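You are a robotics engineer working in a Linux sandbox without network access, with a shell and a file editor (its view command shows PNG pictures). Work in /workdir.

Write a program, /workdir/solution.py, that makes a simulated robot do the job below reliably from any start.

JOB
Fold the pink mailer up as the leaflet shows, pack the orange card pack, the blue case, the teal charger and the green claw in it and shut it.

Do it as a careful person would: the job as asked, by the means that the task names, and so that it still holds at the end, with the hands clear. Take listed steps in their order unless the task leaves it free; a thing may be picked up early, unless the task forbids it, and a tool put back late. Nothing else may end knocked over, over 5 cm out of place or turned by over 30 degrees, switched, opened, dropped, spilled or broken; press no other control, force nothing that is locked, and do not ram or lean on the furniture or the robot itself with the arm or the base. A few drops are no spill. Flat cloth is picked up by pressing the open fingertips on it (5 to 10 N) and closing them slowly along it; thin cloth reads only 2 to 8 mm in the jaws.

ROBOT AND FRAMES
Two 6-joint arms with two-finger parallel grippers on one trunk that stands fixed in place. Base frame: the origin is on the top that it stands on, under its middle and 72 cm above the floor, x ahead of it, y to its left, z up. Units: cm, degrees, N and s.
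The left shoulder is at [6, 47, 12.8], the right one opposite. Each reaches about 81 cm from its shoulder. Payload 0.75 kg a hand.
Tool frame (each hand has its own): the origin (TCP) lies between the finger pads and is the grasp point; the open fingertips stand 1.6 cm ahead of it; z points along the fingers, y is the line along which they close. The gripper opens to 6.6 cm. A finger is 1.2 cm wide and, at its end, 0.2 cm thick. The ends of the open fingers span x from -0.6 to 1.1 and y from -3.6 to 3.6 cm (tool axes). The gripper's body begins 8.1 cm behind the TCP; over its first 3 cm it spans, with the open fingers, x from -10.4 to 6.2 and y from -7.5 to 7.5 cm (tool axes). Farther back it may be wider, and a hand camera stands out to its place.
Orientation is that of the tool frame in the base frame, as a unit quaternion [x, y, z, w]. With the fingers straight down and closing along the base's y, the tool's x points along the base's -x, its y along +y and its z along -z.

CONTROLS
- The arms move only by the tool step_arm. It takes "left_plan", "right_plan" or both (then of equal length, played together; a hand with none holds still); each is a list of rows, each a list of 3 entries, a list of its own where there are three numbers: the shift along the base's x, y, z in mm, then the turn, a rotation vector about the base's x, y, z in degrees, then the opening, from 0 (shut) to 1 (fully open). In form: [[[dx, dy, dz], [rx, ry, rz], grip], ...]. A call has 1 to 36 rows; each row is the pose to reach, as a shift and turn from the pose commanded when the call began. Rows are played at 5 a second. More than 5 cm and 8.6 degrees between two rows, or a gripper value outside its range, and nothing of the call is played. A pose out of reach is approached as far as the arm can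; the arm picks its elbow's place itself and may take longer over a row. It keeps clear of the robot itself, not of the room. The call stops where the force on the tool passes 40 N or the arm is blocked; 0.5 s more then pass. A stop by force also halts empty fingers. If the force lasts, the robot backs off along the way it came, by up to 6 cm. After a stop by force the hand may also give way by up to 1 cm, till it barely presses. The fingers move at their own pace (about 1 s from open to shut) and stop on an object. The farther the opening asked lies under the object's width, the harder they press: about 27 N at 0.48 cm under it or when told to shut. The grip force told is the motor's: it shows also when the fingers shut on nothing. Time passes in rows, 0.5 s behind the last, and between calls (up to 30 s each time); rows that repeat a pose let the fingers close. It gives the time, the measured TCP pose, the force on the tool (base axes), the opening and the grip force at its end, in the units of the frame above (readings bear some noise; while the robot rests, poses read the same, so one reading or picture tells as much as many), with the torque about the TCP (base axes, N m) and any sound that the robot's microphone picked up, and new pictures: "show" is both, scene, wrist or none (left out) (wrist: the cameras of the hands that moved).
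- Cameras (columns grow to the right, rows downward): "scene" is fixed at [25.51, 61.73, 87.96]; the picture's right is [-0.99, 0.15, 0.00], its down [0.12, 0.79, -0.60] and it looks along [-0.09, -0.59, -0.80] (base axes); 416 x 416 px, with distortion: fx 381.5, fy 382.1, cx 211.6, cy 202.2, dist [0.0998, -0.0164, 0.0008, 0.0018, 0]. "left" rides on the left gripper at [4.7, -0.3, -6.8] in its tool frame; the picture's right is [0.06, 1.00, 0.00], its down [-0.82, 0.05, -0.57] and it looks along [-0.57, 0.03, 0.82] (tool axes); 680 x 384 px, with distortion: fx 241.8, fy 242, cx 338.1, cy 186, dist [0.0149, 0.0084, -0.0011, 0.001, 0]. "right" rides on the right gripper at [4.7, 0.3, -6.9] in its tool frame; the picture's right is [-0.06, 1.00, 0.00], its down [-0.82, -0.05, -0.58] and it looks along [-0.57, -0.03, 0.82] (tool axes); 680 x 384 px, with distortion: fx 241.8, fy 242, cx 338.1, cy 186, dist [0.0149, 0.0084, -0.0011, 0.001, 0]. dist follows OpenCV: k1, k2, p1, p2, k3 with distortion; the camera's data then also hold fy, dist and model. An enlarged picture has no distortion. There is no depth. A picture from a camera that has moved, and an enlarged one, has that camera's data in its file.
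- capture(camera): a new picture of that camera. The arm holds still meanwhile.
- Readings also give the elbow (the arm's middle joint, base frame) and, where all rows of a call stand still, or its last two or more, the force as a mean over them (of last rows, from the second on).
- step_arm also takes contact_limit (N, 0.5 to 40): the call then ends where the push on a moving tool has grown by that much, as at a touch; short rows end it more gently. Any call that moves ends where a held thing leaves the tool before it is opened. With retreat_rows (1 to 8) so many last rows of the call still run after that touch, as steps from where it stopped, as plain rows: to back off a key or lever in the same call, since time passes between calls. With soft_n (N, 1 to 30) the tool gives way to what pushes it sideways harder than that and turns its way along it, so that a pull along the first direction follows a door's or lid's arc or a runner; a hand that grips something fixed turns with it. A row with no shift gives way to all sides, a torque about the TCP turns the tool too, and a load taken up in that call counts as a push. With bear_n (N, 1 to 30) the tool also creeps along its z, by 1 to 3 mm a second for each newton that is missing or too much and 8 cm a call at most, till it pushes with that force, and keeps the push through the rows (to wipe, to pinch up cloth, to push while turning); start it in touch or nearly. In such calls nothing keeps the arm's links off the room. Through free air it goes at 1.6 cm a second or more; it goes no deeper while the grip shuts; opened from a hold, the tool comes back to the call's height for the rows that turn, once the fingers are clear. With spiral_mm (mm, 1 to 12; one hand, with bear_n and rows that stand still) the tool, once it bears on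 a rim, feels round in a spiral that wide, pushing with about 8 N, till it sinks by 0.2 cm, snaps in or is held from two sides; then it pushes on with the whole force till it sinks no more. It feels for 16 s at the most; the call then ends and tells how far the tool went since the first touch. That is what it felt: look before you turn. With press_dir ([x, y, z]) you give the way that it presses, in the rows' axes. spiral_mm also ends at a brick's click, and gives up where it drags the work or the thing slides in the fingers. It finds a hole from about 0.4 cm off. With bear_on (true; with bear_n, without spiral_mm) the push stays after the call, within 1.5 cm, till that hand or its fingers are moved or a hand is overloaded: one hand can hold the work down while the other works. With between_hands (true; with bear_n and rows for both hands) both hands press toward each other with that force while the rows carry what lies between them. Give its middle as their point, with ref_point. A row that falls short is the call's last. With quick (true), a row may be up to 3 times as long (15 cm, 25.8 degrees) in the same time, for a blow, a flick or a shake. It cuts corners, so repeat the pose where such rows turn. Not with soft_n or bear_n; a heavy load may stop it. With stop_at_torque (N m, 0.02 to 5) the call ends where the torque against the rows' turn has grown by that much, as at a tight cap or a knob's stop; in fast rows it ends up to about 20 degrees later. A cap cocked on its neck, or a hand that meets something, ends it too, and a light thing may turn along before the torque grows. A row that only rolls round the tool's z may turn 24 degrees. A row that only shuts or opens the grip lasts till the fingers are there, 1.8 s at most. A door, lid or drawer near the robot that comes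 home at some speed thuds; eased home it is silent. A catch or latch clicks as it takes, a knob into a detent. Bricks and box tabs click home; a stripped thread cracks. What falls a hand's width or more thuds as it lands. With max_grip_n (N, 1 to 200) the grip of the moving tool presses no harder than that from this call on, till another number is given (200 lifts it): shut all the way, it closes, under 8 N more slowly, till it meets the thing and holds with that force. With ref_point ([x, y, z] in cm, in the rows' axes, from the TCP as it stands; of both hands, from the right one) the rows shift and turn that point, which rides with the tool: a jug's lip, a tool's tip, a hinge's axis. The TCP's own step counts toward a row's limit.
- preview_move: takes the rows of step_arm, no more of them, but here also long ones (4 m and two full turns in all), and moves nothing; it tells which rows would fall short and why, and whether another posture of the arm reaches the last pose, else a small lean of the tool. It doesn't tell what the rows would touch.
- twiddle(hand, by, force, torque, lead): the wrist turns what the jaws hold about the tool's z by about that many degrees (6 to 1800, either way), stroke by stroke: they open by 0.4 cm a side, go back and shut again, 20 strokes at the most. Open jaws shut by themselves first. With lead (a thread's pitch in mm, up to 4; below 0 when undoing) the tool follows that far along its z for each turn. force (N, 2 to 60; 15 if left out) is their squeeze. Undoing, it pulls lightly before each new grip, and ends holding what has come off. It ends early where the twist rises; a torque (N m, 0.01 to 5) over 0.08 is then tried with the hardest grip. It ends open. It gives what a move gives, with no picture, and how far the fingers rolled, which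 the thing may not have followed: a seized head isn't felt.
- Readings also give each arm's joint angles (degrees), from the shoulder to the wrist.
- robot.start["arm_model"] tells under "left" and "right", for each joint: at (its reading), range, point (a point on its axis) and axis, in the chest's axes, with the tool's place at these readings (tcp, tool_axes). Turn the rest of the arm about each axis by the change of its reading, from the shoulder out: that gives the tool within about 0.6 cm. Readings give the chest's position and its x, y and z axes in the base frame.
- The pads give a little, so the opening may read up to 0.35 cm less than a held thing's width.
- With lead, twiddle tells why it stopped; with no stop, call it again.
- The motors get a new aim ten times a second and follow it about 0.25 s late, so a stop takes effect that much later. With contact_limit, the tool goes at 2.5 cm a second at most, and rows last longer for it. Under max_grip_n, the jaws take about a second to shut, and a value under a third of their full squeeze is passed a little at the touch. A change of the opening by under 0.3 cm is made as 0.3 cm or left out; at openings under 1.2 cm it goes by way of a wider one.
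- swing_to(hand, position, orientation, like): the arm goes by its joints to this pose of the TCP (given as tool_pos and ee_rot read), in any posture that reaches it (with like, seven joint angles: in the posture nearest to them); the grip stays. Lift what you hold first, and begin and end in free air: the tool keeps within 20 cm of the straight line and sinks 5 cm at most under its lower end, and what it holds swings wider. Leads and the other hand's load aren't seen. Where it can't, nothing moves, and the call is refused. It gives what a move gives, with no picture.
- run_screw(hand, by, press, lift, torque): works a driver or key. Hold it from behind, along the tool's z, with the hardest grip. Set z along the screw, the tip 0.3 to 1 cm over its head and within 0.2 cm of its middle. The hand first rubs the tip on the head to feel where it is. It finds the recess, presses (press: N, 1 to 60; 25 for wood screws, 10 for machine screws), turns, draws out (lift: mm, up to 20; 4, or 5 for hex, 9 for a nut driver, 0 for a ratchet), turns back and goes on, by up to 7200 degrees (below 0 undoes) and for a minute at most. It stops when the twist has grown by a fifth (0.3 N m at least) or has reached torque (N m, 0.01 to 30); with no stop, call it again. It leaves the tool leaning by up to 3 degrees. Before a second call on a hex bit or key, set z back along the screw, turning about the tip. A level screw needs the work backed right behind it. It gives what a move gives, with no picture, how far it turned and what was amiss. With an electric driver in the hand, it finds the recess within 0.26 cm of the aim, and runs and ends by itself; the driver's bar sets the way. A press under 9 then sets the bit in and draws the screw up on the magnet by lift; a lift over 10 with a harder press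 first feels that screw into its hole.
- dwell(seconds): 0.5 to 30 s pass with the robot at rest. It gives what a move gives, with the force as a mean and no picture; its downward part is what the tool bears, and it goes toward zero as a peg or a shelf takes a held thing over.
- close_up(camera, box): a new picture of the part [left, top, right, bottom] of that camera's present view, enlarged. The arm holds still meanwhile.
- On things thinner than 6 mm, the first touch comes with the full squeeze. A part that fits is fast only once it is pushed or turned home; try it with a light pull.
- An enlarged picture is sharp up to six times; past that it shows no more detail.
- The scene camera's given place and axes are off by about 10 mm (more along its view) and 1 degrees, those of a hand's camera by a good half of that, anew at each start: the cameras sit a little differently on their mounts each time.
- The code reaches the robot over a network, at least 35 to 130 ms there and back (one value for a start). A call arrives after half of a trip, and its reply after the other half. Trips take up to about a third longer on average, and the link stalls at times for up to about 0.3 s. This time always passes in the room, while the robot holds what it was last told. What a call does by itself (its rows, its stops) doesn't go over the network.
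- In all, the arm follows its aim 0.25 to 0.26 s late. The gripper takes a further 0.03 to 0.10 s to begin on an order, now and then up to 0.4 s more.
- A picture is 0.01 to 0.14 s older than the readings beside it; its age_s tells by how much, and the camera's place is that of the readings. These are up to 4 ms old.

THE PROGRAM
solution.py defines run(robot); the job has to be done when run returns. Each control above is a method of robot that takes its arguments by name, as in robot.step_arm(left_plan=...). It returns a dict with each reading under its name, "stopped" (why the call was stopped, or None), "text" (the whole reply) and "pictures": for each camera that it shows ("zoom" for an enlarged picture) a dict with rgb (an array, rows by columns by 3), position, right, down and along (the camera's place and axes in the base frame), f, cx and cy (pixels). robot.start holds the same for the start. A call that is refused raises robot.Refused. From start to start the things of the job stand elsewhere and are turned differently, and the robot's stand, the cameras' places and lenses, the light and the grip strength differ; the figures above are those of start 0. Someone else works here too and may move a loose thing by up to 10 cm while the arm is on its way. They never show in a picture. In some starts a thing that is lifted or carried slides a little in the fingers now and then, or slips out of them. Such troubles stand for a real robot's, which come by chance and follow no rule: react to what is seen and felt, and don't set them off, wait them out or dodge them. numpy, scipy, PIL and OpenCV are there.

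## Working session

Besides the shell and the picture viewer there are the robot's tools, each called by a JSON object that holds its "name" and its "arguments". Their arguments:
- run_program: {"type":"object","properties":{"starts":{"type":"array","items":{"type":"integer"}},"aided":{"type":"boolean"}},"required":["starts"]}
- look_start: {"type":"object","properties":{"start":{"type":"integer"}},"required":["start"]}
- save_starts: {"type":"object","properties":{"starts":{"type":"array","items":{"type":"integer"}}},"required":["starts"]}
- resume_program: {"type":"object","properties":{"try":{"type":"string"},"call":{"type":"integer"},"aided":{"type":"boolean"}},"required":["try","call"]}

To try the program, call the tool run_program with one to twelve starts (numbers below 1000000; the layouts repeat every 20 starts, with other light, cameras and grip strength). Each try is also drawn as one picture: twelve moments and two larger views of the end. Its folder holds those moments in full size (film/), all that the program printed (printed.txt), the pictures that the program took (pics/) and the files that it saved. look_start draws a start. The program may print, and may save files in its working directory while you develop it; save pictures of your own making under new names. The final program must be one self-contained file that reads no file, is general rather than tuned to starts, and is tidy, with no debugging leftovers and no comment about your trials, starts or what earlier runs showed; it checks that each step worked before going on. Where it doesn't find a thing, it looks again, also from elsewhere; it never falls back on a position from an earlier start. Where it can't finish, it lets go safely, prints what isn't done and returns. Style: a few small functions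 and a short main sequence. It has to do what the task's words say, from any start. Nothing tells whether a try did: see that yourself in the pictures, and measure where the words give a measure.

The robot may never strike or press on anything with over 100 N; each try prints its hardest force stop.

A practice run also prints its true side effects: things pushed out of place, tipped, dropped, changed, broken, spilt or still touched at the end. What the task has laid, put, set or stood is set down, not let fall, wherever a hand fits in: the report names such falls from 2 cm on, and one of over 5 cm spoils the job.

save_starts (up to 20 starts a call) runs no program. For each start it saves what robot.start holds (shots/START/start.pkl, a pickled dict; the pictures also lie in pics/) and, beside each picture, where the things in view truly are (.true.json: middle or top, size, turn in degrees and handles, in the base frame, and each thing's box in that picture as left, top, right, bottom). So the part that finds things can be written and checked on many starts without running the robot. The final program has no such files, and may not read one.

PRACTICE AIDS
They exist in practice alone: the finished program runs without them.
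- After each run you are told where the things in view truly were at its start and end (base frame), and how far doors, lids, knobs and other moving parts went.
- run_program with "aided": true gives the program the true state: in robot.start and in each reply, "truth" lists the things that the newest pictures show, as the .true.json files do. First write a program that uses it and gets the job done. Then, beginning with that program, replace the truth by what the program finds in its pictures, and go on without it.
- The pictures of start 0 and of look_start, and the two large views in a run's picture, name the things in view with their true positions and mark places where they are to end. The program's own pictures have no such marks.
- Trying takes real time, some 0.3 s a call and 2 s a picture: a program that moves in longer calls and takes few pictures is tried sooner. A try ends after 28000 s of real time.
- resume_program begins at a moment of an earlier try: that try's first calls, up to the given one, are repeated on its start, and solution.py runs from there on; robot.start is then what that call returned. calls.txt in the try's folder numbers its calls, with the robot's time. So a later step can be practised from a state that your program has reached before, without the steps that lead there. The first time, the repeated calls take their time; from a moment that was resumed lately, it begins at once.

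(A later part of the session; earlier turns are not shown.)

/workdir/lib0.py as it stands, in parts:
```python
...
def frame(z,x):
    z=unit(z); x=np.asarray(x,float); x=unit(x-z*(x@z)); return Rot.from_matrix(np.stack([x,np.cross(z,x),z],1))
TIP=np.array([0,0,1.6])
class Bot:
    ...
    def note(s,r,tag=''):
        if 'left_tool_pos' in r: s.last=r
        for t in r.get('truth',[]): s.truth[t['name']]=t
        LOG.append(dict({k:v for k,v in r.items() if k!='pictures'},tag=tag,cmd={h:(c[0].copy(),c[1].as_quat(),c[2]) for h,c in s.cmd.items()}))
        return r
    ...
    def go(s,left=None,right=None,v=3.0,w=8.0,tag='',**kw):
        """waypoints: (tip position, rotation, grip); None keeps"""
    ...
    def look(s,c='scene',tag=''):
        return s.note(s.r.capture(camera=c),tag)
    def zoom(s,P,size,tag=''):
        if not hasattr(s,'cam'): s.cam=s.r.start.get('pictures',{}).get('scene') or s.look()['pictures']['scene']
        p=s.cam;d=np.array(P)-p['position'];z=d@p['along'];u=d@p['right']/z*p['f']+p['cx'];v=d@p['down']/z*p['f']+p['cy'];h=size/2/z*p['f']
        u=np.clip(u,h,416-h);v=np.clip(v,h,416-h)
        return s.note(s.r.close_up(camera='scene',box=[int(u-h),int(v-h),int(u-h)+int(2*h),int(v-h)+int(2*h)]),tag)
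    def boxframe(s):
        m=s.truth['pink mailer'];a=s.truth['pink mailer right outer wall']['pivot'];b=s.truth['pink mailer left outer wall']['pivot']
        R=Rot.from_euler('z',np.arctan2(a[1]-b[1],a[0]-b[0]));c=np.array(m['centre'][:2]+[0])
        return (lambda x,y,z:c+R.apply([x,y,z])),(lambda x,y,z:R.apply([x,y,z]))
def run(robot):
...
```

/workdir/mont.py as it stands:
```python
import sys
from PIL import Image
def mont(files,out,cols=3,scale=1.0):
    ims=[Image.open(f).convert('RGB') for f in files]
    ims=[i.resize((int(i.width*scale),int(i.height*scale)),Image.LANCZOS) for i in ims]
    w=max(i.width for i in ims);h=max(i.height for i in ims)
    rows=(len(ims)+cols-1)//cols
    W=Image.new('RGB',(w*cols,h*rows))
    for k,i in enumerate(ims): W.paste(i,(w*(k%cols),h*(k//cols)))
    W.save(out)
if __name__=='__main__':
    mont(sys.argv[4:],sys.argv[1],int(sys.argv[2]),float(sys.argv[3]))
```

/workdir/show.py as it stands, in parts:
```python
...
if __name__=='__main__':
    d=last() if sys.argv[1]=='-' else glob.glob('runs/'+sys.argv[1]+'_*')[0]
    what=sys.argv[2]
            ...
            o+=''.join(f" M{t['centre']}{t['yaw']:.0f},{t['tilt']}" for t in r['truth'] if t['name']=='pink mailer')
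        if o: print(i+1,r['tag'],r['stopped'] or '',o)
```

View /workdir/v/a.png

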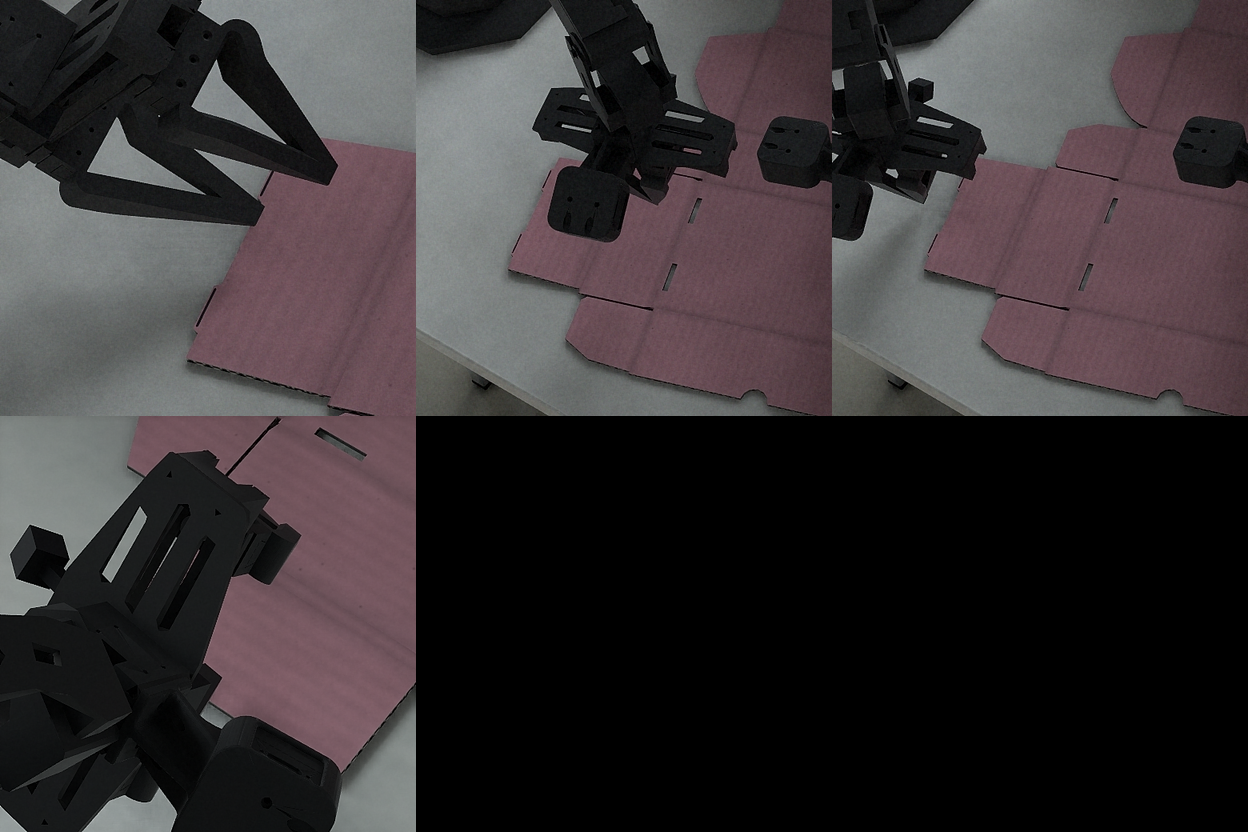

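```bash
cd /workdir; sed -i "s/glob.glob('runs\/'+sys.argv\[1\]+'_\*')\[0\]/glob.glob('runs\/'+sys.argv[1].replace('.','_start')+('' if '.' in sys.argv[1] else '_*'))[0]/; s/r\['stopped'\] or ''/(r['stopped'] or '')[:70]/" show.py; python3 show.py 007.15 rl | cut -c1-250 | head -8
python3 - <<'EOF'
import pickle
for r in pickle.load(open('/workdir/runs/007_start15/log.pkl','rb'))[:4]: print(r['right_joint angles'])
EOF
python3 - <<'EOF'
s=open('/workdir/lib0.py').read()
a=s.index("        m=s.truth['pink mailer']");b=s.index("        return (lambda x,y,z:c")
s=s[:a]+"""        m=s.truth['pink mailer']
        R=Rot.from_euler('z',np.radians(m['yaw']));c=np.array(m['centre'][:2]+[0])
"""+s[b:]
open('/workdir/lib0.py','w').write(s)
EOF
cat > e1.py <<'EOF'
def ang(b,n):
    return b.truth['pink mailer '+n]['now']
def main(b):
    t0=time.time()
    P,D=b.boxframe()
    RL=frame(D(-.5,0,-1),D(1,0,0))
    p=np.radians(50)
    def pose(x,z,g=1):
        R=frame(D(np.cos(p),0,-np.sin(p)),D(0,1,0))
        return (P(x,0,z)+R.apply([0,g*3.3+.1,0]),R,g)
    def fpose(y,z,g=1):
        R=frame(D(0,np.cos(p),-np.sin(p)),D(1,0,0))
        return (P(-5,y,z)-R.apply([0,g*3.3+.1,0]),R,g)
    b.go(left=(P(8,0,15),RL,0),right=pose(-26,15),v=4.5,tag='above',show='wrist')
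    b.go(left=[(P(8,0,2),RL,0),(P(8,0,0),RL,0),(P(8,0,-.8),RL,0)],right=pose(-26,3),tag='low')
    P,D=b.boxframe()
    b.go(right=[pose(-25.5,0),pose(-25.5,-.7),pose(-24.5,-.4),pose(-23.7,-.3),pose(-23,-.3),pose(-22.5,-.3),pose(-22,-.3)],tag='push',show='wrist')
    for a in (10,20,30,45,60,75,90):
        t=np.radians(a)
        b.go(right=pose(-17.1-4.9*np.cos(t),4.9*np.sin(t)+.3),v=.5,tag='arc%d'%a)
        if a==30: b.zoom(P(-20,0,3),20)
    b.go(right=pose(-25,5),tag='release')
    b.go(right=[pose(-25,18),fpose(-15,15),fpose(-15,2)],v=4.5,tag='front',show='wrist')
    P,D=b.boxframe()
    b.go(right=[fpose(-14.5,0),fpose(-14.5,-.7),fpose(-13.5,-.4),fpose(-12.7,-.3),fpose(-12,-.3),fpose(-11.6,-.3),fpose(-11.2,-.3)],tag='push',show='wrist')
    def arc(a,r=4.6):
        t=np.radians(a);return fpose(-6.65-r*np.cos(t),r*np.sin(t)+.3)
    for a in (10,20,30,45,60):
        b.go(right=arc(a),v=.5,tag='arc%d'%a)
    b.go(right=arc(10),v=1,tag='release')
    for a in (90,120,140):
        b.go(right=[arc(k,4) for k in range(20,a+1,10)],tag='arc%d'%a)
        b.go(right=[arc(k,4) for k in range(a,10,-20)],tag='release')
    b.note(b.r.dwell(seconds=8),'dwell')
    b.zoom(P(-10,-5,4),35)
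    print(time.time()-t0)
EOF
cat lib0.py e1.py > solution.py
```

```text
1 above  |l 25.4 4.1 14.5 e -0.1 0.7 -0.5 a1.1 F -6 10 -4 g0.00|r 21.6 -28.1 17.8 e 0.1 -0.1 0.3 a0.9 F 7 -0 6 g6.60
2 low  |l 25.7 3.0 0.9 e 0.2 -0.3 1.4 a1.7 F 1 0 22 g0.00|r 21.5 -28.0 6.2 e -0.1 -0.0 0.7 a1.1 F 1 -3 6 g6.60
3 push (45, 1, 1) stopped in row 6 (right hand): the force on the tool passed its limit  |l 25.7 3.0 0.9 e 0.2 -0.4 1.4 a1.8 F 1 -1 3 g0.00|r 21.8 -27.3 2.5 e 0.0 0.0 0.0 a0.0 F -4 2 1 g6.57
4 lift  |l 25.7 3.0 1.0 e 0.2 -0.4 1.5 a1.8 F 2 -2 3 g0.00|r 21.8 -25.5 3.9 e -0.3 -0.3 -0.6 a1.3 F -1 0 -8 g6.60
6 back  |l 25.7 3.0 1.0 e 0.2 -0.4 1.5 a1.9 F 1 -2 2 g0.00|r 21.7 -28.1 4.3 e 0.0 0.2 -0.1 a0.4 F 10 4 -4 g6.60
7 push (60, 0, 1) stopped in row 7 (right hand): the force on the tool passed its limit  |l 25.7 3.0 1.0 e 0.2 -0.4 1.5 a1.9 F -0 1 -0 g0.00|r 21.9 -29.8 0.1 e -0.0 -0.0 0.0 a0.0 F 0 1 1 g0.00
8 lift  |l 25.7 2.9 1.0 e 0.2 -0.4 1.5 a1.9 F 0 0 0 g0.00|r 21.4 -28.0 1.4 e -0.4 -0.4 -0.7 a1.4 F -1 1 -8 g0.00
9 back  |l 25.7 2.9 1.0 e 0.2 -0.4 1.5 a2.0 F 0 1 -0 g0.00|r 21.4 -30.6 1.8 e 0.0 0.1 -0.3 a0.6 F 8 6 -4 g0.00
[16.5, -41.1, 0.0, 142.7, 44.7, 64.8, 9.1]
[16.4, -25.7, 0.0, 160.2, 65.4, 44.9, -24.8]
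[18.9, -13.8, 0.0, 162.4, 81.7, 39.3, -44.0]
[25.1, -16.1, 0.0, 159.0, 76.7, 37.5, -31.4]
```

{"name": "run_program", "arguments": {"starts": [10], "aided": true}}

```text
start 10: the program ran to its end; ended at 50 s after 28 calls; force stops 0; side effects: odds mailer is still touched; picture: runs/008_start10/film.png
truly, at the start (base frame, cm): pink mailer middle [20.0, -2.3, 0.2], turned 107.0 degrees; orange card pack middle [7.5, 32.5, 1.6], turned 94.0 degrees; pink mailer inside top [19.6, -2.4, 0.3], turned 107.0 degrees; blue case middle [16.1, 32.9, 1.6], turned 84.0 degrees; teal charger middle [30.9, 32.7, 1.7], turned 170.0 degrees; green claw middle [23.5, 32.0, 2.4], turned 98.0 degrees; small work board middle [19.0, 32.5, 0.3], turned 90.0 degrees; pink mailer left inner wall middle [26.0, -22.3, 0.2], turned to 0.0 degrees (shut 90.0, open 0.0); pink mailer left wall top middle [25.0, -19.0, 0.2], turned to 0.0 degrees (shut 90.0, open 0.0); pink mailer right inner wall middle [13.9, 17.7, 0.2], turned to 0.0 degrees (shut 90.0, open 0.0); pink mailer left outer wall middle [24.0, -15.7, 0.2], turned to 0.0 degrees (shut 90.0, open 0.0); pink mailer right front ear middle [25.3, 13.4, 0.2], turned to -0.0 degrees (shut 90.0, open 0.0); pink mailer left front ear middle [33.1, -12.4, 0.2], turned to -0.0 degrees (shut 90.0, open 0.0); pink mailer right wall top middle [14.9, 14.4, 0.2], turned to 0.0 degrees (shut 90.0, open 0.0); pink mailer left back ear middle [14.6, -18.0, 0.2], turned to 0.0 degrees (shut 90.0, open 0.0); pink mailer right outer wall middle [15.9, 11.1, 0.2], turned to 0.0 degrees (shut 90.0, open 0.0)
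truly, at the end (base frame, cm): pink mailer middle [20.1, -3.1, 0.2], turned 107.0 degrees; orange card pack middle [7.5, 32.5, 1.6], turned 94.0 degrees; pink mailer inside top [19.7, -3.2, 0.3], turned 107.0 degrees; blue case middle [16.1, 32.9, 1.6], turned 84.0 degrees; teal charger middle [30.9, 32.7, 1.7], turned 170.0 degrees; green claw middle [23.5, 32.0, 2.4], turned 98.0 degrees; pink mailer right outer wall middle [16.1, 10.4, 0.2], turned to 0.0 degrees (shut 90.0, open 0.0); pink mailer right wall top middle [15.1, 13.7, 0.2], turned to 0.0 degrees (shut 90.0, open 0.0); pink mailer right back ear middle [7.0, 7.1, 0.2], turned to 0.0 degrees (shut 90.0, open 0.0); pink mailer right front ear middle [25.5, 12.6, 0.2], turned to 0.0 degrees (shut 90.0, open 0.0); pink mailer right inner wall middle [14.1, 17.0, 0.2], turned to -0.0 degrees (shut 90.0, open 0.0); pink mailer back wall middle [10.7, -5.8, 0.2], turned to 0.0 degrees (shut 90.0, open 0.0); pink mailer front wall middle [29.5, -0.3, 0.2], turned to 0.1 degrees (shut 90.0, open 0.0); pink mailer right lid wing middle [-2.1, 2.9, 0.2], turned to 0.0 degrees (shut 90.0, open 0.0); pink mailer left front ear middle [33.2, -13.2, 0.2], turned to 0.0 degrees (shut 90.0, open 0.0); pink mailer left outer wall middle [24.1, -16.5, 0.2], turned to 0.1 degrees (shut 90.0, open 0.0)
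truly, parts that move: pink mailer left inner wall turns from 90 (shut) to 0 (open) degrees: 0 at the start, 0 to 0 on the way, 0 at the end; pink mailer left wall top turns from 90 (shut) to 0 (open) degrees: 0 at the start, 0 to 0 on the way, 0 at the end; pink mailer right inner wall turns from 90 (shut) to 0 (open) degrees: 0 at the start, 0 to 0 on the way, -0 at the end; pink mailer left outer wall turns from 90 (shut) to 0 (open) degrees: 0 at the start, 0 to 0.2 on the way, 0.1 at the end; pink mailer right front ear turns from 90 (shut) to 0 (open) degrees: -0 at the start, -0 to -0 on the way, 0 at the end; pink mailer left front ear turns from 90 (shut) to 0 (open) degrees: -0 at the start, -0 to -0 on the way, 0 at the end; pink mailer right wall top turns from 90 (shut) to 0 (open) degrees: 0 at the start, 0 to 0 on the way, 0 at the end; pink mailer left back ear turns from 90 (shut) to 0 (open) degrees: 0 at the start, 0 to 0 on the way, 0 at the end
94.30980515480042
```

```bash
cd /workdir; python3 show.py - rt;  python3 mont.py v/a.png 3 1 $(ls runs/008_*/pics/*.png | tail -n +4)
```

```text
1 above  |r 27.1 -25.0 16.8 e 0.3 -0.3 -0.4 a1.4 F 11 4 2 g6.61  M[20.0, -2.3, 0.2]107,0
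2 low  |r 27.0 -24.7 5.7 e 0.2 -0.1 0.5 a0.8 F 2 1 6 g6.61  M[20.1, -2.9, 0.1]107,0
3 push  |r 25.5 -21.8 2.2 e -0.3 -0.3 0.3 a0.3 F -6 -5 3 g6.61  M[20.1, -3.0, 0.2]107,0
4 arc10  |r 25.2 -21.8 2.7 e -0.5 -0.4 -0.6 a1.8 F -1 -0 -9 g6.61  M[20.1, -3.0, 0.2]107,0
5 arc20  |r 25.2 -21.6 3.5 e -0.5 -0.4 -0.7 a1.7 F -1 -1 -10 g6.61  M[20.1, -3.0, 0.2]107,0
6 arc30  |r 25.2 -21.2 4.2 e -0.4 -0.4 -0.7 a1.7 F -1 0 -9 g6.61  M[20.1, -3.0, 0.2]107,0
8 arc45  |r 24.9 -20.5 5.1 e -0.5 -0.4 -0.9 a1.9 F -1 -1 -10 g6.61  M[20.1, -3.0, 0.2]107,0
9 arc60  |r 24.6 -19.5 5.9 e -0.4 -0.4 -0.8 a1.8 F -0 -0 -8 g6.61  M[20.1, -3.0, 0.2]107,0
10 arc75  |r 24.2 -18.4 6.4 e -0.5 -0.4 -0.8 a2.0 F 1 0 -8 g6.61  M[20.1, -3.0, 0.2]107,0
11 arc90  |r 23.9 -17.3 6.7 e -0.4 -0.5 -0.7 a1.5 F -1 -3 -5 g6.61  M[20.1, -3.0, 0.2]107,0
12 release  |r 26.7 -24.1 6.9 e 0.0 0.2 -0.3 a1.1 F 12 5 -4 g6.61  M[20.1, -3.0, 0.2]107,0
13 front  |r 32.2 -8.3 17.6 e -1.3 -4.3 13.4 a22.5 F -19 -21 -11 g6.61  M[20.1, -3.0, 0.2]107,0
14 push  |r 28.6 -9.4 13.8 e -1.2 -4.2 12.0 a21.3 F 16 18 3 g6.61  M[20.1, -3.0, 0.2]107,0
15 arc10  |r 28.5 -9.6 14.9 e -1.3 -4.3 11.6 a20.9 F -1 -2 -7 g6.61  M[20.1, -3.0, 0.2]107,0
16 arc20  |r 28.3 -9.6 15.6 e -1.3 -4.3 11.5 a20.7 F -1 -1 -8 g6.61  M[20.1, -3.0, 0.2]107,0
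17 arc30  |r 28.0 -9.7 16.3 e -1.2 -4.3 11.5 a20.7 F -0 -0 -7 g6.61  M[20.1, -3.0, 0.2]107,0
18 arc45  |r 27.4 -9.7 17.5 e -1.1 -4.1 11.8 a21.1 F 10 11 -0 g6.61  M[20.1, -3.0, 0.2]107,0
19 arc60  |r 26.6 -9.9 18.5 e -1.0 -4.0 12.0 a21.4 F 15 18 5 g6.61  M[20.1, -3.0, 0.2]107,0
20 release  |r 28.0 -9.7 16.8 e -1.7 -4.4 13.5 a22.3 F -11 -13 -4 g6.61  M[20.1, -3.0, 0.2]107,0
21 arc90  |r 24.4 -10.7 18.7 e -1.1 -4.1 12.2 a21.3 F 13 17 4 g6.61  M[20.1, -3.0, 0.2]107,0
22 release  |r 26.9 -9.9 18.0 e -1.8 -4.3 13.5 a22.2 F -11 -15 -6 g6.61  M[20.1, -3.0, 0.2]107,0
23 arc120  |r 22.4 -11.2 18.3 e -1.1 -4.0 12.3 a21.5 F 12 16 4 g6.61  M[20.1, -3.0, 0.2]107,0
24 release  |r 27.3 -9.9 17.4 e -1.7 -4.4 13.5 a22.2 F -12 -15 -6 g6.61  M[20.1, -3.0, 0.2]107,0
25 arc140  |r 21.4 -11.5 17.4 e -1.1 -4.0 12.4 a21.2 F 11 16 4 g6.61  M[20.1, -3.0, 0.2]107,0
26 release  |r 27.4 -9.8 17.4 e -1.7 -4.3 13.6 a22.2 F -12 -15 -6 g6.61  M[20.1, -3.0, 0.2]107,0
27 dwell  |r 27.5 -9.7 17.3 e -1.5 -4.2 13.5 a22.4 F -5 -6 -0 g6.61  M[20.1, -3.1, 0.2]107,0
```

View /workdir/v/a.png

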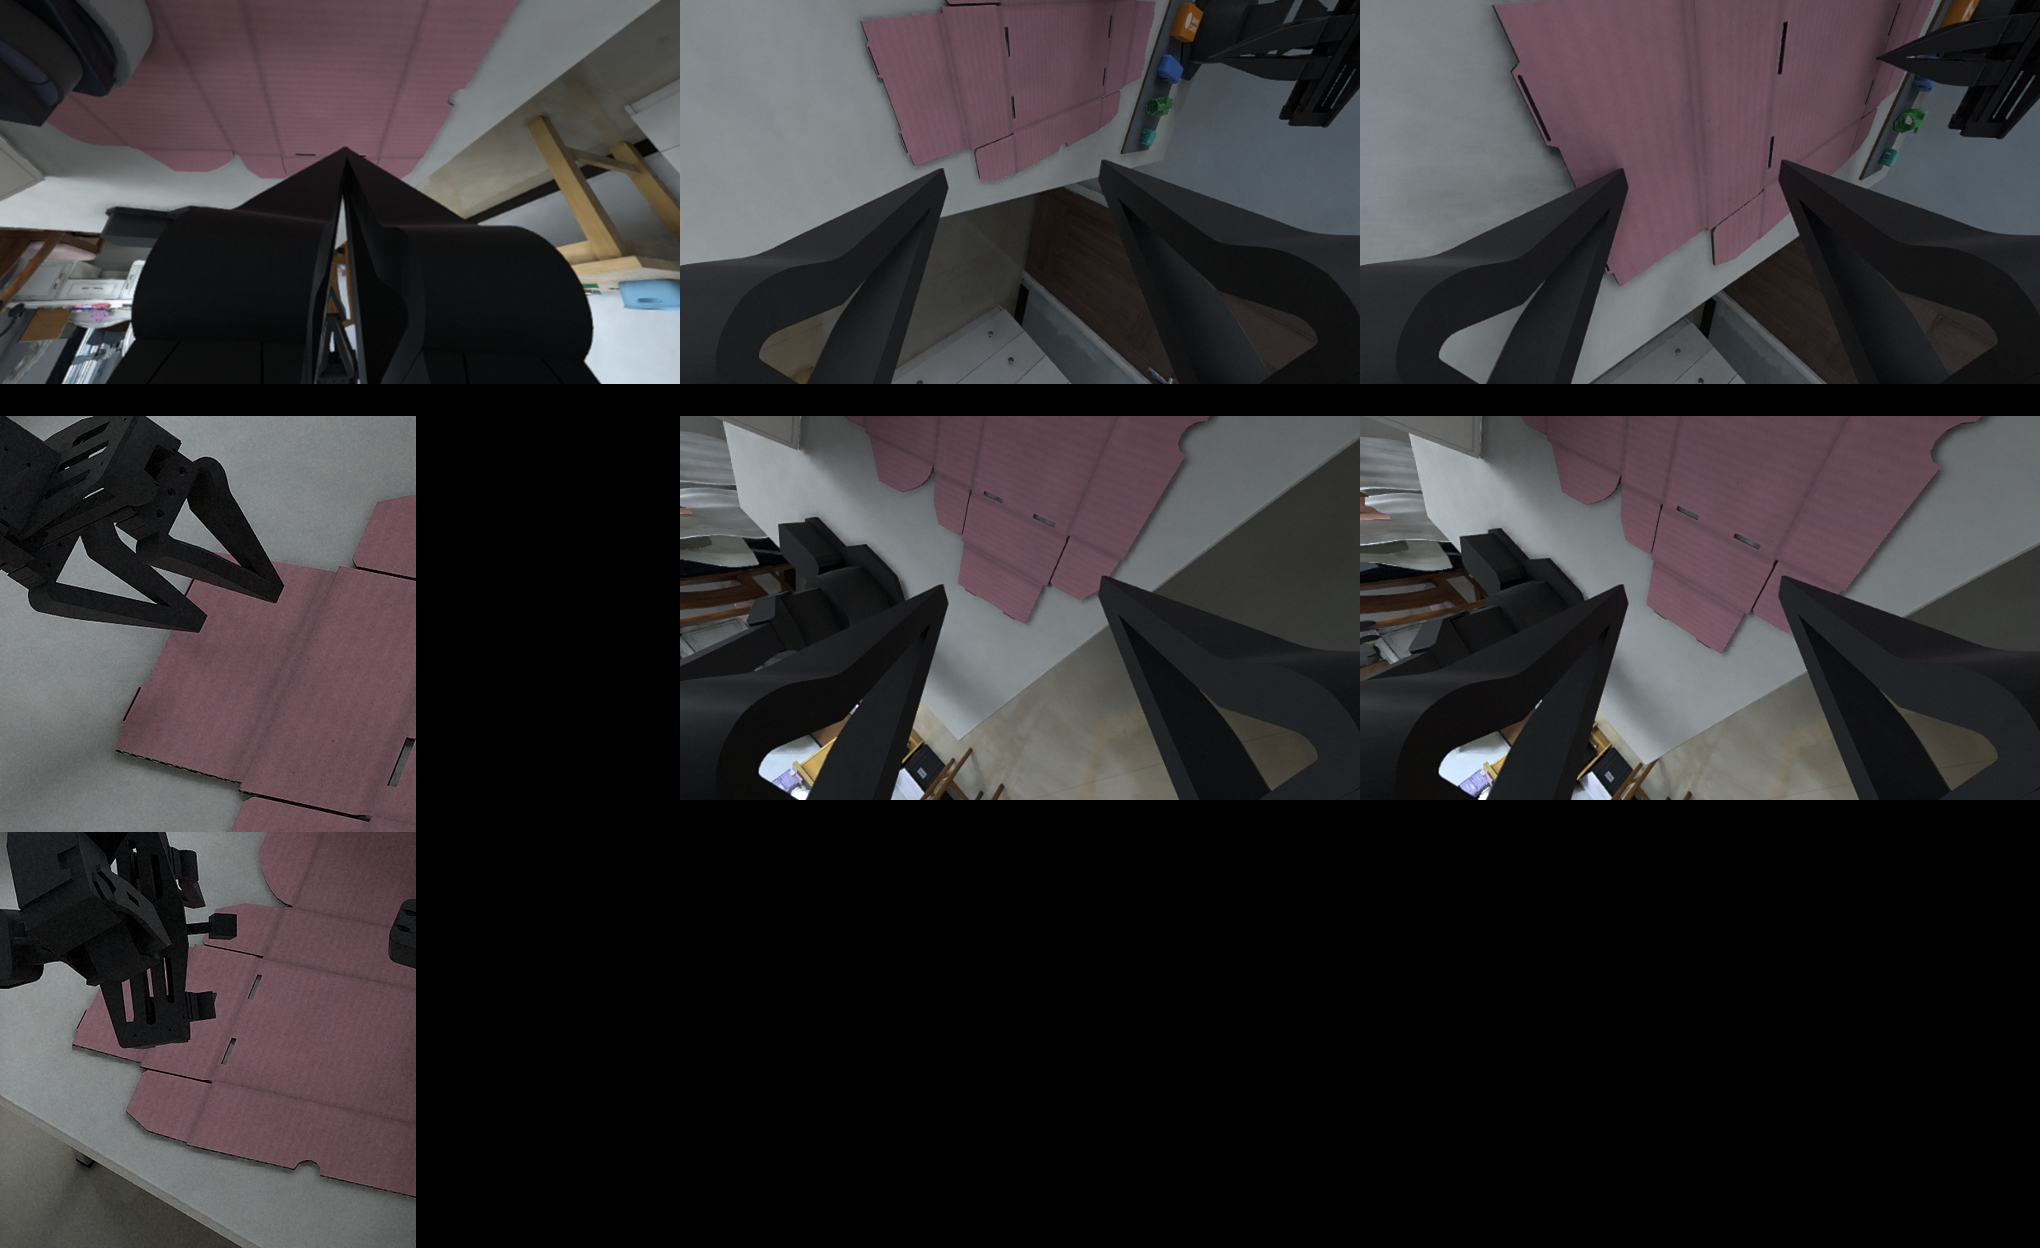

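```bash
cd /workdir; cat > kin.py <<'EOF'
import numpy as np
from scipy.spatial.transform import Rotation as Rot
SH={'left':np.array([6,47,12.8]),'right':np.array([6,-47,12.8])}
SG={'left':-1,'right':1}
L1,A1,L2,L3=30.59,np.radians(11.22),30.0,19.98
LO=np.array([-175,-104,2,-175,-105,-175]);HI=np.array([175,70,178,175,126,175])
def fk(h,q):
    s=SG[h];q=np.radians(q)
    r=L1*np.sin(q[1]+A1)+L2*np.sin(q[1]+q[2]);z=L1*np.cos(q[1]+A1)+L2*np.cos(q[1]+q[2])
    R=Rot.from_euler('ZY',[s*q[0],q[1]+q[2]])*Rot.from_euler('ZYZ',[s*q[3],q[4],s*q[5]])
    return SH[h]+[r*np.cos(s*q[0]),r*np.sin(s*q[0]),z]+R.apply([0,0,L3]),R
def ik(h,p,R):
    s=SG[h];w=p-R.apply([0,0,L3])-SH[h];r=np.hypot(w[0],w[1]);d=np.linalg.norm(w)
    if d>L1+L2-.02: return None
    e=np.arccos((d*d-L1*L1-L2*L2)/(2*L1*L2))
    u=np.arctan2(r,w[2])-np.arctan2(L2*np.sin(e),L1+L2*np.cos(e))
    y=np.arctan2(w[1],w[0])
    a,b,c=(Rot.from_euler('ZY',[y,u+e]).inv()*R).as_euler('ZYZ')
    return np.degrees([s*y,u-A1,e+A1,s*a,b,s*c])
def jac(h,q):
    p,R=fk(h,q);J=[]
    for i in range(6):
        d=np.array(q,float);d[i]+=1e-3;p2,R2=fk(h,d)
        J.append(np.r_[(p2-p)/100,(R2*R.inv()).as_rotvec()]/np.radians(1e-3))
    return np.array(J).T
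if __name__=='__main__':
    import pickle,glob
    np.set_printoptions(precision=2,suppress=True,linewidth=200)
    E=[];T=[];Z=[]
    for f in glob.glob('runs/00[5-7]_start10/log.pkl'):
        for r in pickle.load(open(f,'rb')):
            if r['stopped']: break
            if 'left_tool_pos' not in r: continue
            for h in SG:
                q=np.delete(r[h+'_joint angles'],2);p,R=fk(h,q)
                Z.append(np.r_[p-r[h+'_tool_pos'],(R*Rot.from_quat(r[h+'_ee_rot']).inv()).as_rotvec(degrees=True)])
                qc=ik(h,r['cmd'][h][0],Rot.from_quat(r['cmd'][h][1]))
                E.append(np.r_[SG[h],q-qc]);T.append(jac(h,q).T@np.r_[r[h+'_wrist_force'],r[h+'_ft_torque']])
    E=np.array(E);T=np.array(T);print(np.mean(Z,0),np.std(Z,0))
    for s in(-1,1):
      m=E[:,0]==s
      for i in range(6):
        c=np.polyfit(T[m,i],np.radians(E[m,i+1]),1)
        print(s,i,'kp %.0f off %.2f corr %.2f'%(1/c[0],np.degrees(c[1]),np.corrcoef(E[m,i+1],T[m,i])[0,1]),np.percentile(T[m,i],[5,25,50,75,95]))
    r=pickle.load(open('runs/008_start10/log.pkl','rb'))[12];print(r['right_joint angles'],r['text'][-600:])
EOF
python3 kin.py; for g in egl osmesa; do MUJOCO_GL=$g python3 -c "
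import mujoco
m=mujoco.MjModel.from_xml_string('<mujoco/>');r=mujoco.Renderer(m);print('ok')" 2>&1 | tail -1; done; which gcc g++ cc; python3 -c "import numba" 2>&1 | tail -1
```

```text
[-0.01  0.   -0.    0.01 -0.02 -0.  ] [0.03 0.02 0.02 0.07 0.06 0.09]
-1 0 kp 852 off 0.04 corr 0.27 [-0.37 -0.23  0.1   0.38  0.62]
-1 1 kp 307 off -0.11 corr 0.94 [-10.31  -9.67  -9.03  -6.95  -1.46]
-1 2 kp 486 off 0.43 corr 0.88 [-5.89 -4.95 -4.32 -3.51 -0.71]
-1 3 kp 232 off -0.08 corr 0.11 [-0.12 -0.06 -0.02  0.06  0.11]
-1 4 kp 6137 off 0.08 corr 0.03 [-0.51 -0.25 -0.11  0.02  0.59]
-1 5 kp 61 off 0.05 corr 0.13 [-0.06 -0.04 -0.01  0.01  0.05]
1 0 kp 227 off -0.31 corr 0.60 [-2.67 -0.8  -0.32 -0.02  0.36]
1 1 kp 157 off 0.02 corr 0.77 [-2.71 -1.43  0.01  2.1   2.66]
1 2 kp 267 off 0.11 corr 0.84 [-3.53 -1.88 -0.59  2.08  3.88]
1 3 kp -274 off -0.37 corr -0.31 [-1.05 -0.77  0.07  0.56  0.72]
1 4 kp 682 off 0.81 corr 0.16 [-2.19 -0.77  0.    0.48  2.03]
1 5 kp 75 off 0.41 corr 0.12 [-0.1  -0.06 -0.02  0.04  0.07]
[49.0, 44.9, 0.0, 31.9, 18.6, 125.1, 111.4] 2, 18.99]
right_ee_rot: [0.445, 0.863, -0.16, -0.177]
right_wrist_force: [-19.0, -21.1, -10.6]
right_ft_torque: [0.46, -0.45, -0.25]
right_finger_gap: 6.61
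right_grasp_force: 0.0
right_joint angles: [49.0, 44.9, 0.0, 31.9, 18.6, 125.1, 111.4]
right_elbow: [22.7, -27.81, 29.89]
right hand out of reach, approached as far as the arm can: row 16 (row 16: joint 5 at its end (1 is at the shoulder); short by 1.7 cm and 8.0 degrees)
right joints allow a turn about the tool's z of: [60.0, -280.0]
chest position: [-0.01, 0.01, 12.81]
chest axes: [[1.0, 0.0, 0.0001], [0.0, 1.0, 0.0], [-0.0001, 0.0, 1.0]]
AttributeError: 'NoneType' object has no attribute 'eglQueryString'
AttributeError: 'NoneType' object has no attribute 'glGetError'
ModuleNotFoundError: No module named 'numba'which: no gcc in (/usr/local/sbin:/usr/local/bin:/usr/sbin:/usr/bin:/sbin:/bin)
which: no g++ in (/usr/local/sbin:/usr/local/bin:/usr/sbin:/usr/bin:/sbin:/bin)
which: no cc in (/usr/local/sbin:/usr/local/bin:/usr/sbin:/usr/bin:/sbin:/bin)
```

```bash
cd /workdir
cat > e1.py <<'EOF'
def main(b):
    t0=time.time()
    P,D=b.boxframe()
    RL=frame(D(-.5,0,-1),D(1,0,0))
    R=frame(D(0,.15,-1),D(-1,0,0))
    def fpose(y,z): return (P(-5,y-.2,z),R,0)
    b.go(left=(P(9,0,15),RL,0),right=fpose(-15,15),v=4.5,tag='above')
    b.go(left=[(P(9,0,2),RL,0),(P(9,0,0),RL,0),(P(9,0,-.8),RL,0)],right=[fpose(-15,2),fpose(-15,0),fpose(-15,-1)],tag='low',show='wrist')
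    b.go(left=(P(9,0,2),RL,0)); b.go(left=[(P(3,2,2),RL,0),(P(3,2,0),RL,0),(P(3,2,-.8),RL,0)],right=[(P(0,-15,2),R,0),(P(0,-15,0),R,0),(P(0,-15,-1),R,0)])
    P,D=b.boxframe()
    def fpose(y,z): return (P(2.5,y-.2,z),R,0)
    b.go(right=[fpose(-14.5,-.6),fpose(-13.5,-.5),fpose(-12.7,-.5),fpose(-12,-.5),fpose(-11.6,-.4)],tag='push',show='wrist')
    def arc(a,r=4.9):
        t=np.radians(a);return fpose(-6.65-r*np.cos(t),r*np.sin(t)+.3)
    for a in (10,20,30,45):
        b.go(right=arc(a),v=.5,tag='arc%d'%a)
    b.zoom(P(0,-10,4),25)
    b.go(right=fpose(-14,3),v=1,tag='release')
    b.go(right=[fpose(-14,0.3),arc(10),arc(30),arc(45)],v=1,tag='again')
    for y in (-8.5,-7,-5.5,-4,-2.5):
        b.go(right=fpose(y,3.2),v=1.5,tag='to%g'%y)
        b.go(right=fpose(-13,3.2),v=2,tag='release')
    b.note(b.r.dwell(seconds=5),'dwell')
    b.zoom(P(0,-10,4),25)
    print(time.time()-t0)
EOF
cat lib0.py e1.py > solution.py
```

```text
(no output)
```

{"name": "run_program", "arguments": {"starts": [10], "aided": true}}

```text
start 10: the program ran to its end; ended at 39 s after 24 calls; force stops 0; side effects: odds mailer is still touched; picture: runs/009_start10/film.png
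truly, at the start (base frame, cm): pink mailer middle [20.0, -2.3, 0.2], turned 107.0 degrees; orange card pack middle [7.5, 32.5, 1.6], turned 94.0 degrees; pink mailer inside top [19.6, -2.4, 0.3], turned 107.0 degrees; blue case middle [16.1, 32.9, 1.6], turned 84.0 degrees; teal charger middle [30.9, 32.7, 1.7], turned 170.0 degrees; green claw middle [23.5, 32.0, 2.4], turned 98.0 degrees; small work board middle [19.0, 32.5, 0.3], turned 90.0 degrees; pink mailer left inner wall middle [26.0, -22.3, 0.2], turned to 0.0 degrees (shut 90.0, open 0.0); pink mailer left wall top middle [25.0, -19.0, 0.2], turned to 0.0 degrees (shut 90.0, open 0.0); pink mailer right inner wall middle [13.9, 17.7, 0.2], turned to 0.0 degrees (shut 90.0, open 0.0); pink mailer left outer wall middle [24.0, -15.7, 0.2], turned to 0.0 degrees (shut 90.0, open 0.0); pink mailer right front ear middle [25.3, 13.4, 0.2], turned to -0.0 degrees (shut 90.0, open 0.0); pink mailer left front ear middle [33.1, -12.4, 0.2], turned to -0.0 degrees (shut 90.0, open 0.0); pink mailer right wall top middle [14.9, 14.4, 0.2], turned to 0.0 degrees (shut 90.0, open 0.0); pink mailer left back ear middle [14.6, -18.0, 0.2], turned to 0.0 degrees (shut 90.0, open 0.0); pink mailer right outer wall middle [15.9, 11.1, 0.2], turned to 0.0 degrees (shut 90.0, open 0.0)
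truly, at the end (base frame, cm): pink mailer middle [19.5, -3.7, 0.2], turned 105.0 degrees; orange card pack middle [7.5, 32.5, 1.6], turned 94.0 degrees; pink mailer inside top [19.1, -3.8, 0.3], turned 105.0 degrees; blue case middle [16.1, 32.9, 1.6], turned 84.0 degrees; teal charger middle [30.9, 32.7, 1.7], turned 170.0 degrees; green claw middle [23.5, 32.0, 2.4], turned 98.0 degrees; pink mailer front wall middle [29.0, -1.2, 0.2], turned to 1.2 degrees (shut 90.0, open 0.0); pink mailer back wall middle [10.0, -6.2, 0.2], turned to 0.0 degrees (shut 90.0, open 0.0); pink mailer right outer wall middle [15.9, 9.9, 0.2], turned to 0.1 degrees (shut 90.0, open 0.0); pink mailer right back ear middle [6.7, 6.9, 0.2], turned to 0.0 degrees (shut 90.0, open 0.0); pink mailer right front ear middle [25.4, 11.8, 0.2], turned to 0.1 degrees (shut 90.0, open 0.0); pink mailer right wall top middle [15.0, 13.2, 0.2], turned to -0.0 degrees (shut 90.0, open 0.0); pink mailer right inner wall middle [14.2, 16.5, 0.2], turned to -0.0 degrees (shut 90.0, open 0.0); pink mailer left front ear middle [32.3, -14.2, 0.2], turned to 0.0 degrees (shut 90.0, open 0.0); pink mailer lid middle [0.7, -8.7, 0.2], turned to -0.0 degrees (shut 90.0, open 0.0); pink mailer left outer wall middle [23.1, -17.2, 0.2], turned to 0.1 degrees (shut 90.0, open 0.0)
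truly, parts that move: pink mailer left inner wall turns from 90 (shut) to 0 (open) degrees: 0 at the start, 0 to 0 on the way, 0 at the end; pink mailer left wall top turns from 90 (shut) to 0 (open) degrees: 0 at the start, 0 to 0 on the way, 0 at the end; pink mailer right inner wall turns from 90 (shut) to 0 (open) degrees: 0 at the start, 0 to 0 on the way, -0 at the end; pink mailer left outer wall turns from 90 (shut) to 0 (open) degrees: 0 at the start, 0 to 0.1 on the way, 0.1 at the end; pink mailer right front ear turns from 90 (shut) to 0 (open) degrees: -0 at the start, -0 to 0.1 on the way, 0.1 at the end; pink mailer left front ear turns from 90 (shut) to 0 (open) degrees: -0 at the start, -0 to -0 on the way, 0 at the end; pink mailer right wall top turns from 90 (shut) to 0 (open) degrees: 0 at the start, 0 to 0 on the way, -0 at the end; pink mailer left back ear turns from 90 (shut) to 0 (open) degrees: 0 at the start, 0 to 0 on the way, 0 at the end
81.97445607185364
```

```bash
cd /workdir; python3 show.py - rt;  python3 mont.py v/a.png 3 .8 $(ls runs/009_*/pics/*.png | tail -n 3)
```

```text
1 above  |r 36.1 -3.3 14.6 e 0.1 -0.7 -0.4 a1.6 F -11 -13 -4 g0.00  M[20.0, -2.3, 0.2]107,0
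2 low  |r 36.0 -3.2 -0.3 e 0.0 -0.5 0.7 a1.3 F 8 9 17 g0.00  M[20.1, -2.9, 0.2]107,0
3   |r 36.0 -3.2 -0.3 e 0.0 -0.5 0.7 a1.4 F 8 8 18 g0.00  M[20.0, -2.2, 0.2]107,0
4   |r 34.3 1.6 -0.3 e 0.0 -0.5 0.7 a1.2 F 11 15 18 g0.00  M[20.2, -3.0, 0.2]107,0
5 push  |r 32.5 1.9 -0.2 e 1.8 -0.9 0.2 a2.2 F 20 19 12 g0.00  M[20.2, -3.0, 0.2]107,0
6 arc10  |r 31.5 1.5 -0.2 e 0.9 -1.3 -1.3 a2.1 F 2 -6 -2 g0.00  M[20.1, -3.1, 0.2]107,0
7 arc20  |r 31.4 1.4 -0.1 e 1.0 -1.3 -2.1 a2.4 F 10 7 -5 g0.00  M[20.1, -3.1, 0.2]107,0
8 arc30  |r 30.0 1.8 0.2 e -0.1 -0.8 -2.5 a2.4 F 13 24 -2 g0.00  M[20.0, -3.2, 0.2]107,0
9 arc45  |r 29.4 1.6 1.3 e 0.0 -0.8 -2.4 a2.4 F 13 24 -3 g0.00  M[20.0, -3.2, 0.2]107,0
11 release  |r 32.8 3.0 2.7 e -0.2 -0.5 -0.3 a1.2 F -13 -21 -1 g0.00  M[20.0, -3.2, 0.2]107,0
12 again  |r 29.3 1.7 1.3 e -0.0 -0.7 -2.4 a2.3 F 13 24 -2 g0.00 fw1 M[19.4, -3.6, 0.2]105,0
13 to-8.5  |r 27.6 0.9 1.0 e -0.2 -1.0 -2.2 a2.5 F 11 23 -1 g0.00 fw1 M[19.4, -3.6, 0.2]105,0
14 release  |r 31.8 2.7 3.0 e -0.3 -0.6 -0.2 a1.3 F -15 -23 -2 g0.00 fw1 M[19.4, -3.6, 0.2]105,0
15 to-7  |r 26.4 0.7 1.0 e -0.0 -0.8 -2.2 a2.5 F 11 23 -2 g0.00 fw1 M[19.4, -3.6, 0.2]105,0
16 release  |r 31.8 2.7 2.9 e -0.3 -0.5 -0.3 a1.3 F -14 -24 -2 g0.00 fw1 M[19.4, -3.6, 0.2]105,0
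17 to-5.5  |r 25.0 0.2 1.2 e 0.1 -0.9 -2.0 a2.4 F 10 21 -2 g0.00 fw1 M[19.4, -3.7, 0.2]105,0
18 release  |r 31.8 2.8 2.8 e -0.3 -0.5 -0.4 a1.3 F -15 -24 -2 g0.00 fw1 M[19.4, -3.7, 0.2]105,0
19 to-4  |r 23.5 -0.2 1.2 e 0.0 -0.8 -2.0 a2.4 F 9 20 -2 g0.00 fw1 M[19.4, -3.7, 0.2]105,0
20 release  |r 31.9 2.7 3.0 e -0.2 -0.6 -0.2 a1.3 F -14 -24 -2 g0.00 fw1 M[19.4, -3.7, 0.2]105,0
21 to-2.5  |r 22.0 -0.5 1.3 e -0.0 -0.6 -1.9 a2.3 F 8 20 -2 g0.00 fw1 M[19.4, -3.7, 0.2]105,0
22 release  |r 31.8 2.7 2.9 e -0.3 -0.5 -0.3 a1.3 F -13 -24 -2 g0.00 fw1 M[19.5, -3.7, 0.2]105,0
23 dwell  |r 31.9 2.8 2.9 e -0.2 -0.4 -0.3 a1.2 F -11 -17 -1 g0.00 fw1 M[19.5, -3.7, 0.2]105,0
```

View /workdir/v/a.png

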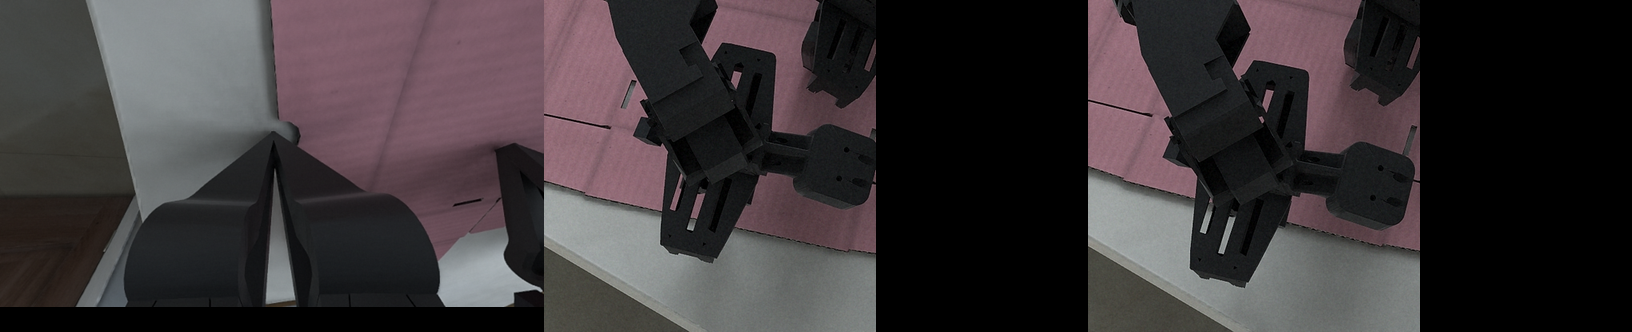

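```bash
cd /workdir; sed -n '1,/^if __name__/p' kin.py | head -n -1 > kin0.py; cat > e2.py <<'EOF'
def main(b):
    rng=np.random.default_rng(int(abs(b.r.start['pictures']['scene']['position'][0])*100))
    def ok(h,p,R):
        q=ik(h,p-R.apply(TIP),R)
        return q is not None and np.all(q>LO+12) and np.all(q<HI-10) and 25<q[2]<150 and q[4]>15
    for k in range(7):
        T={}
        for h in SG:
            while 1:
                s=-SG[h]
                p=np.array([rng.uniform(14,34),s*rng.uniform(-2,12) if (k%2)==(s>0) else s*rng.uniform(24,28),rng.uniform(7,14)])
                R=frame([rng.uniform(-.6,.4),-s*rng.uniform(0,1.0),-1],[rng.uniform(-1.5,.3),s*rng.uniform(0,1),0])
                if ok(h,p,R): break
            T[h]=(p,R)
        b.go(**{h:(T[h][0],T[h][1],1) for h in T},v=4.5,tag='big')
        for j in range(4):
            U={}
            for h in SG:
                while 1:
                    p=T[h][0]+rng.uniform(-2,2,3)*[1,1,.8];R=Rot.from_rotvec(rng.uniform(-6,6,3),degrees=True)*T[h][1]
                    if ok(h,p,R): break
                U[h]=(p,R,1)
            b.go(**U,v=1.2,w=4,tag='small')
            if j>=2: b.look('left' if k%2 else 'right')
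EOF
cat kin0.py lib0.py e2.py > solution.py
```

```text
(no output)
```

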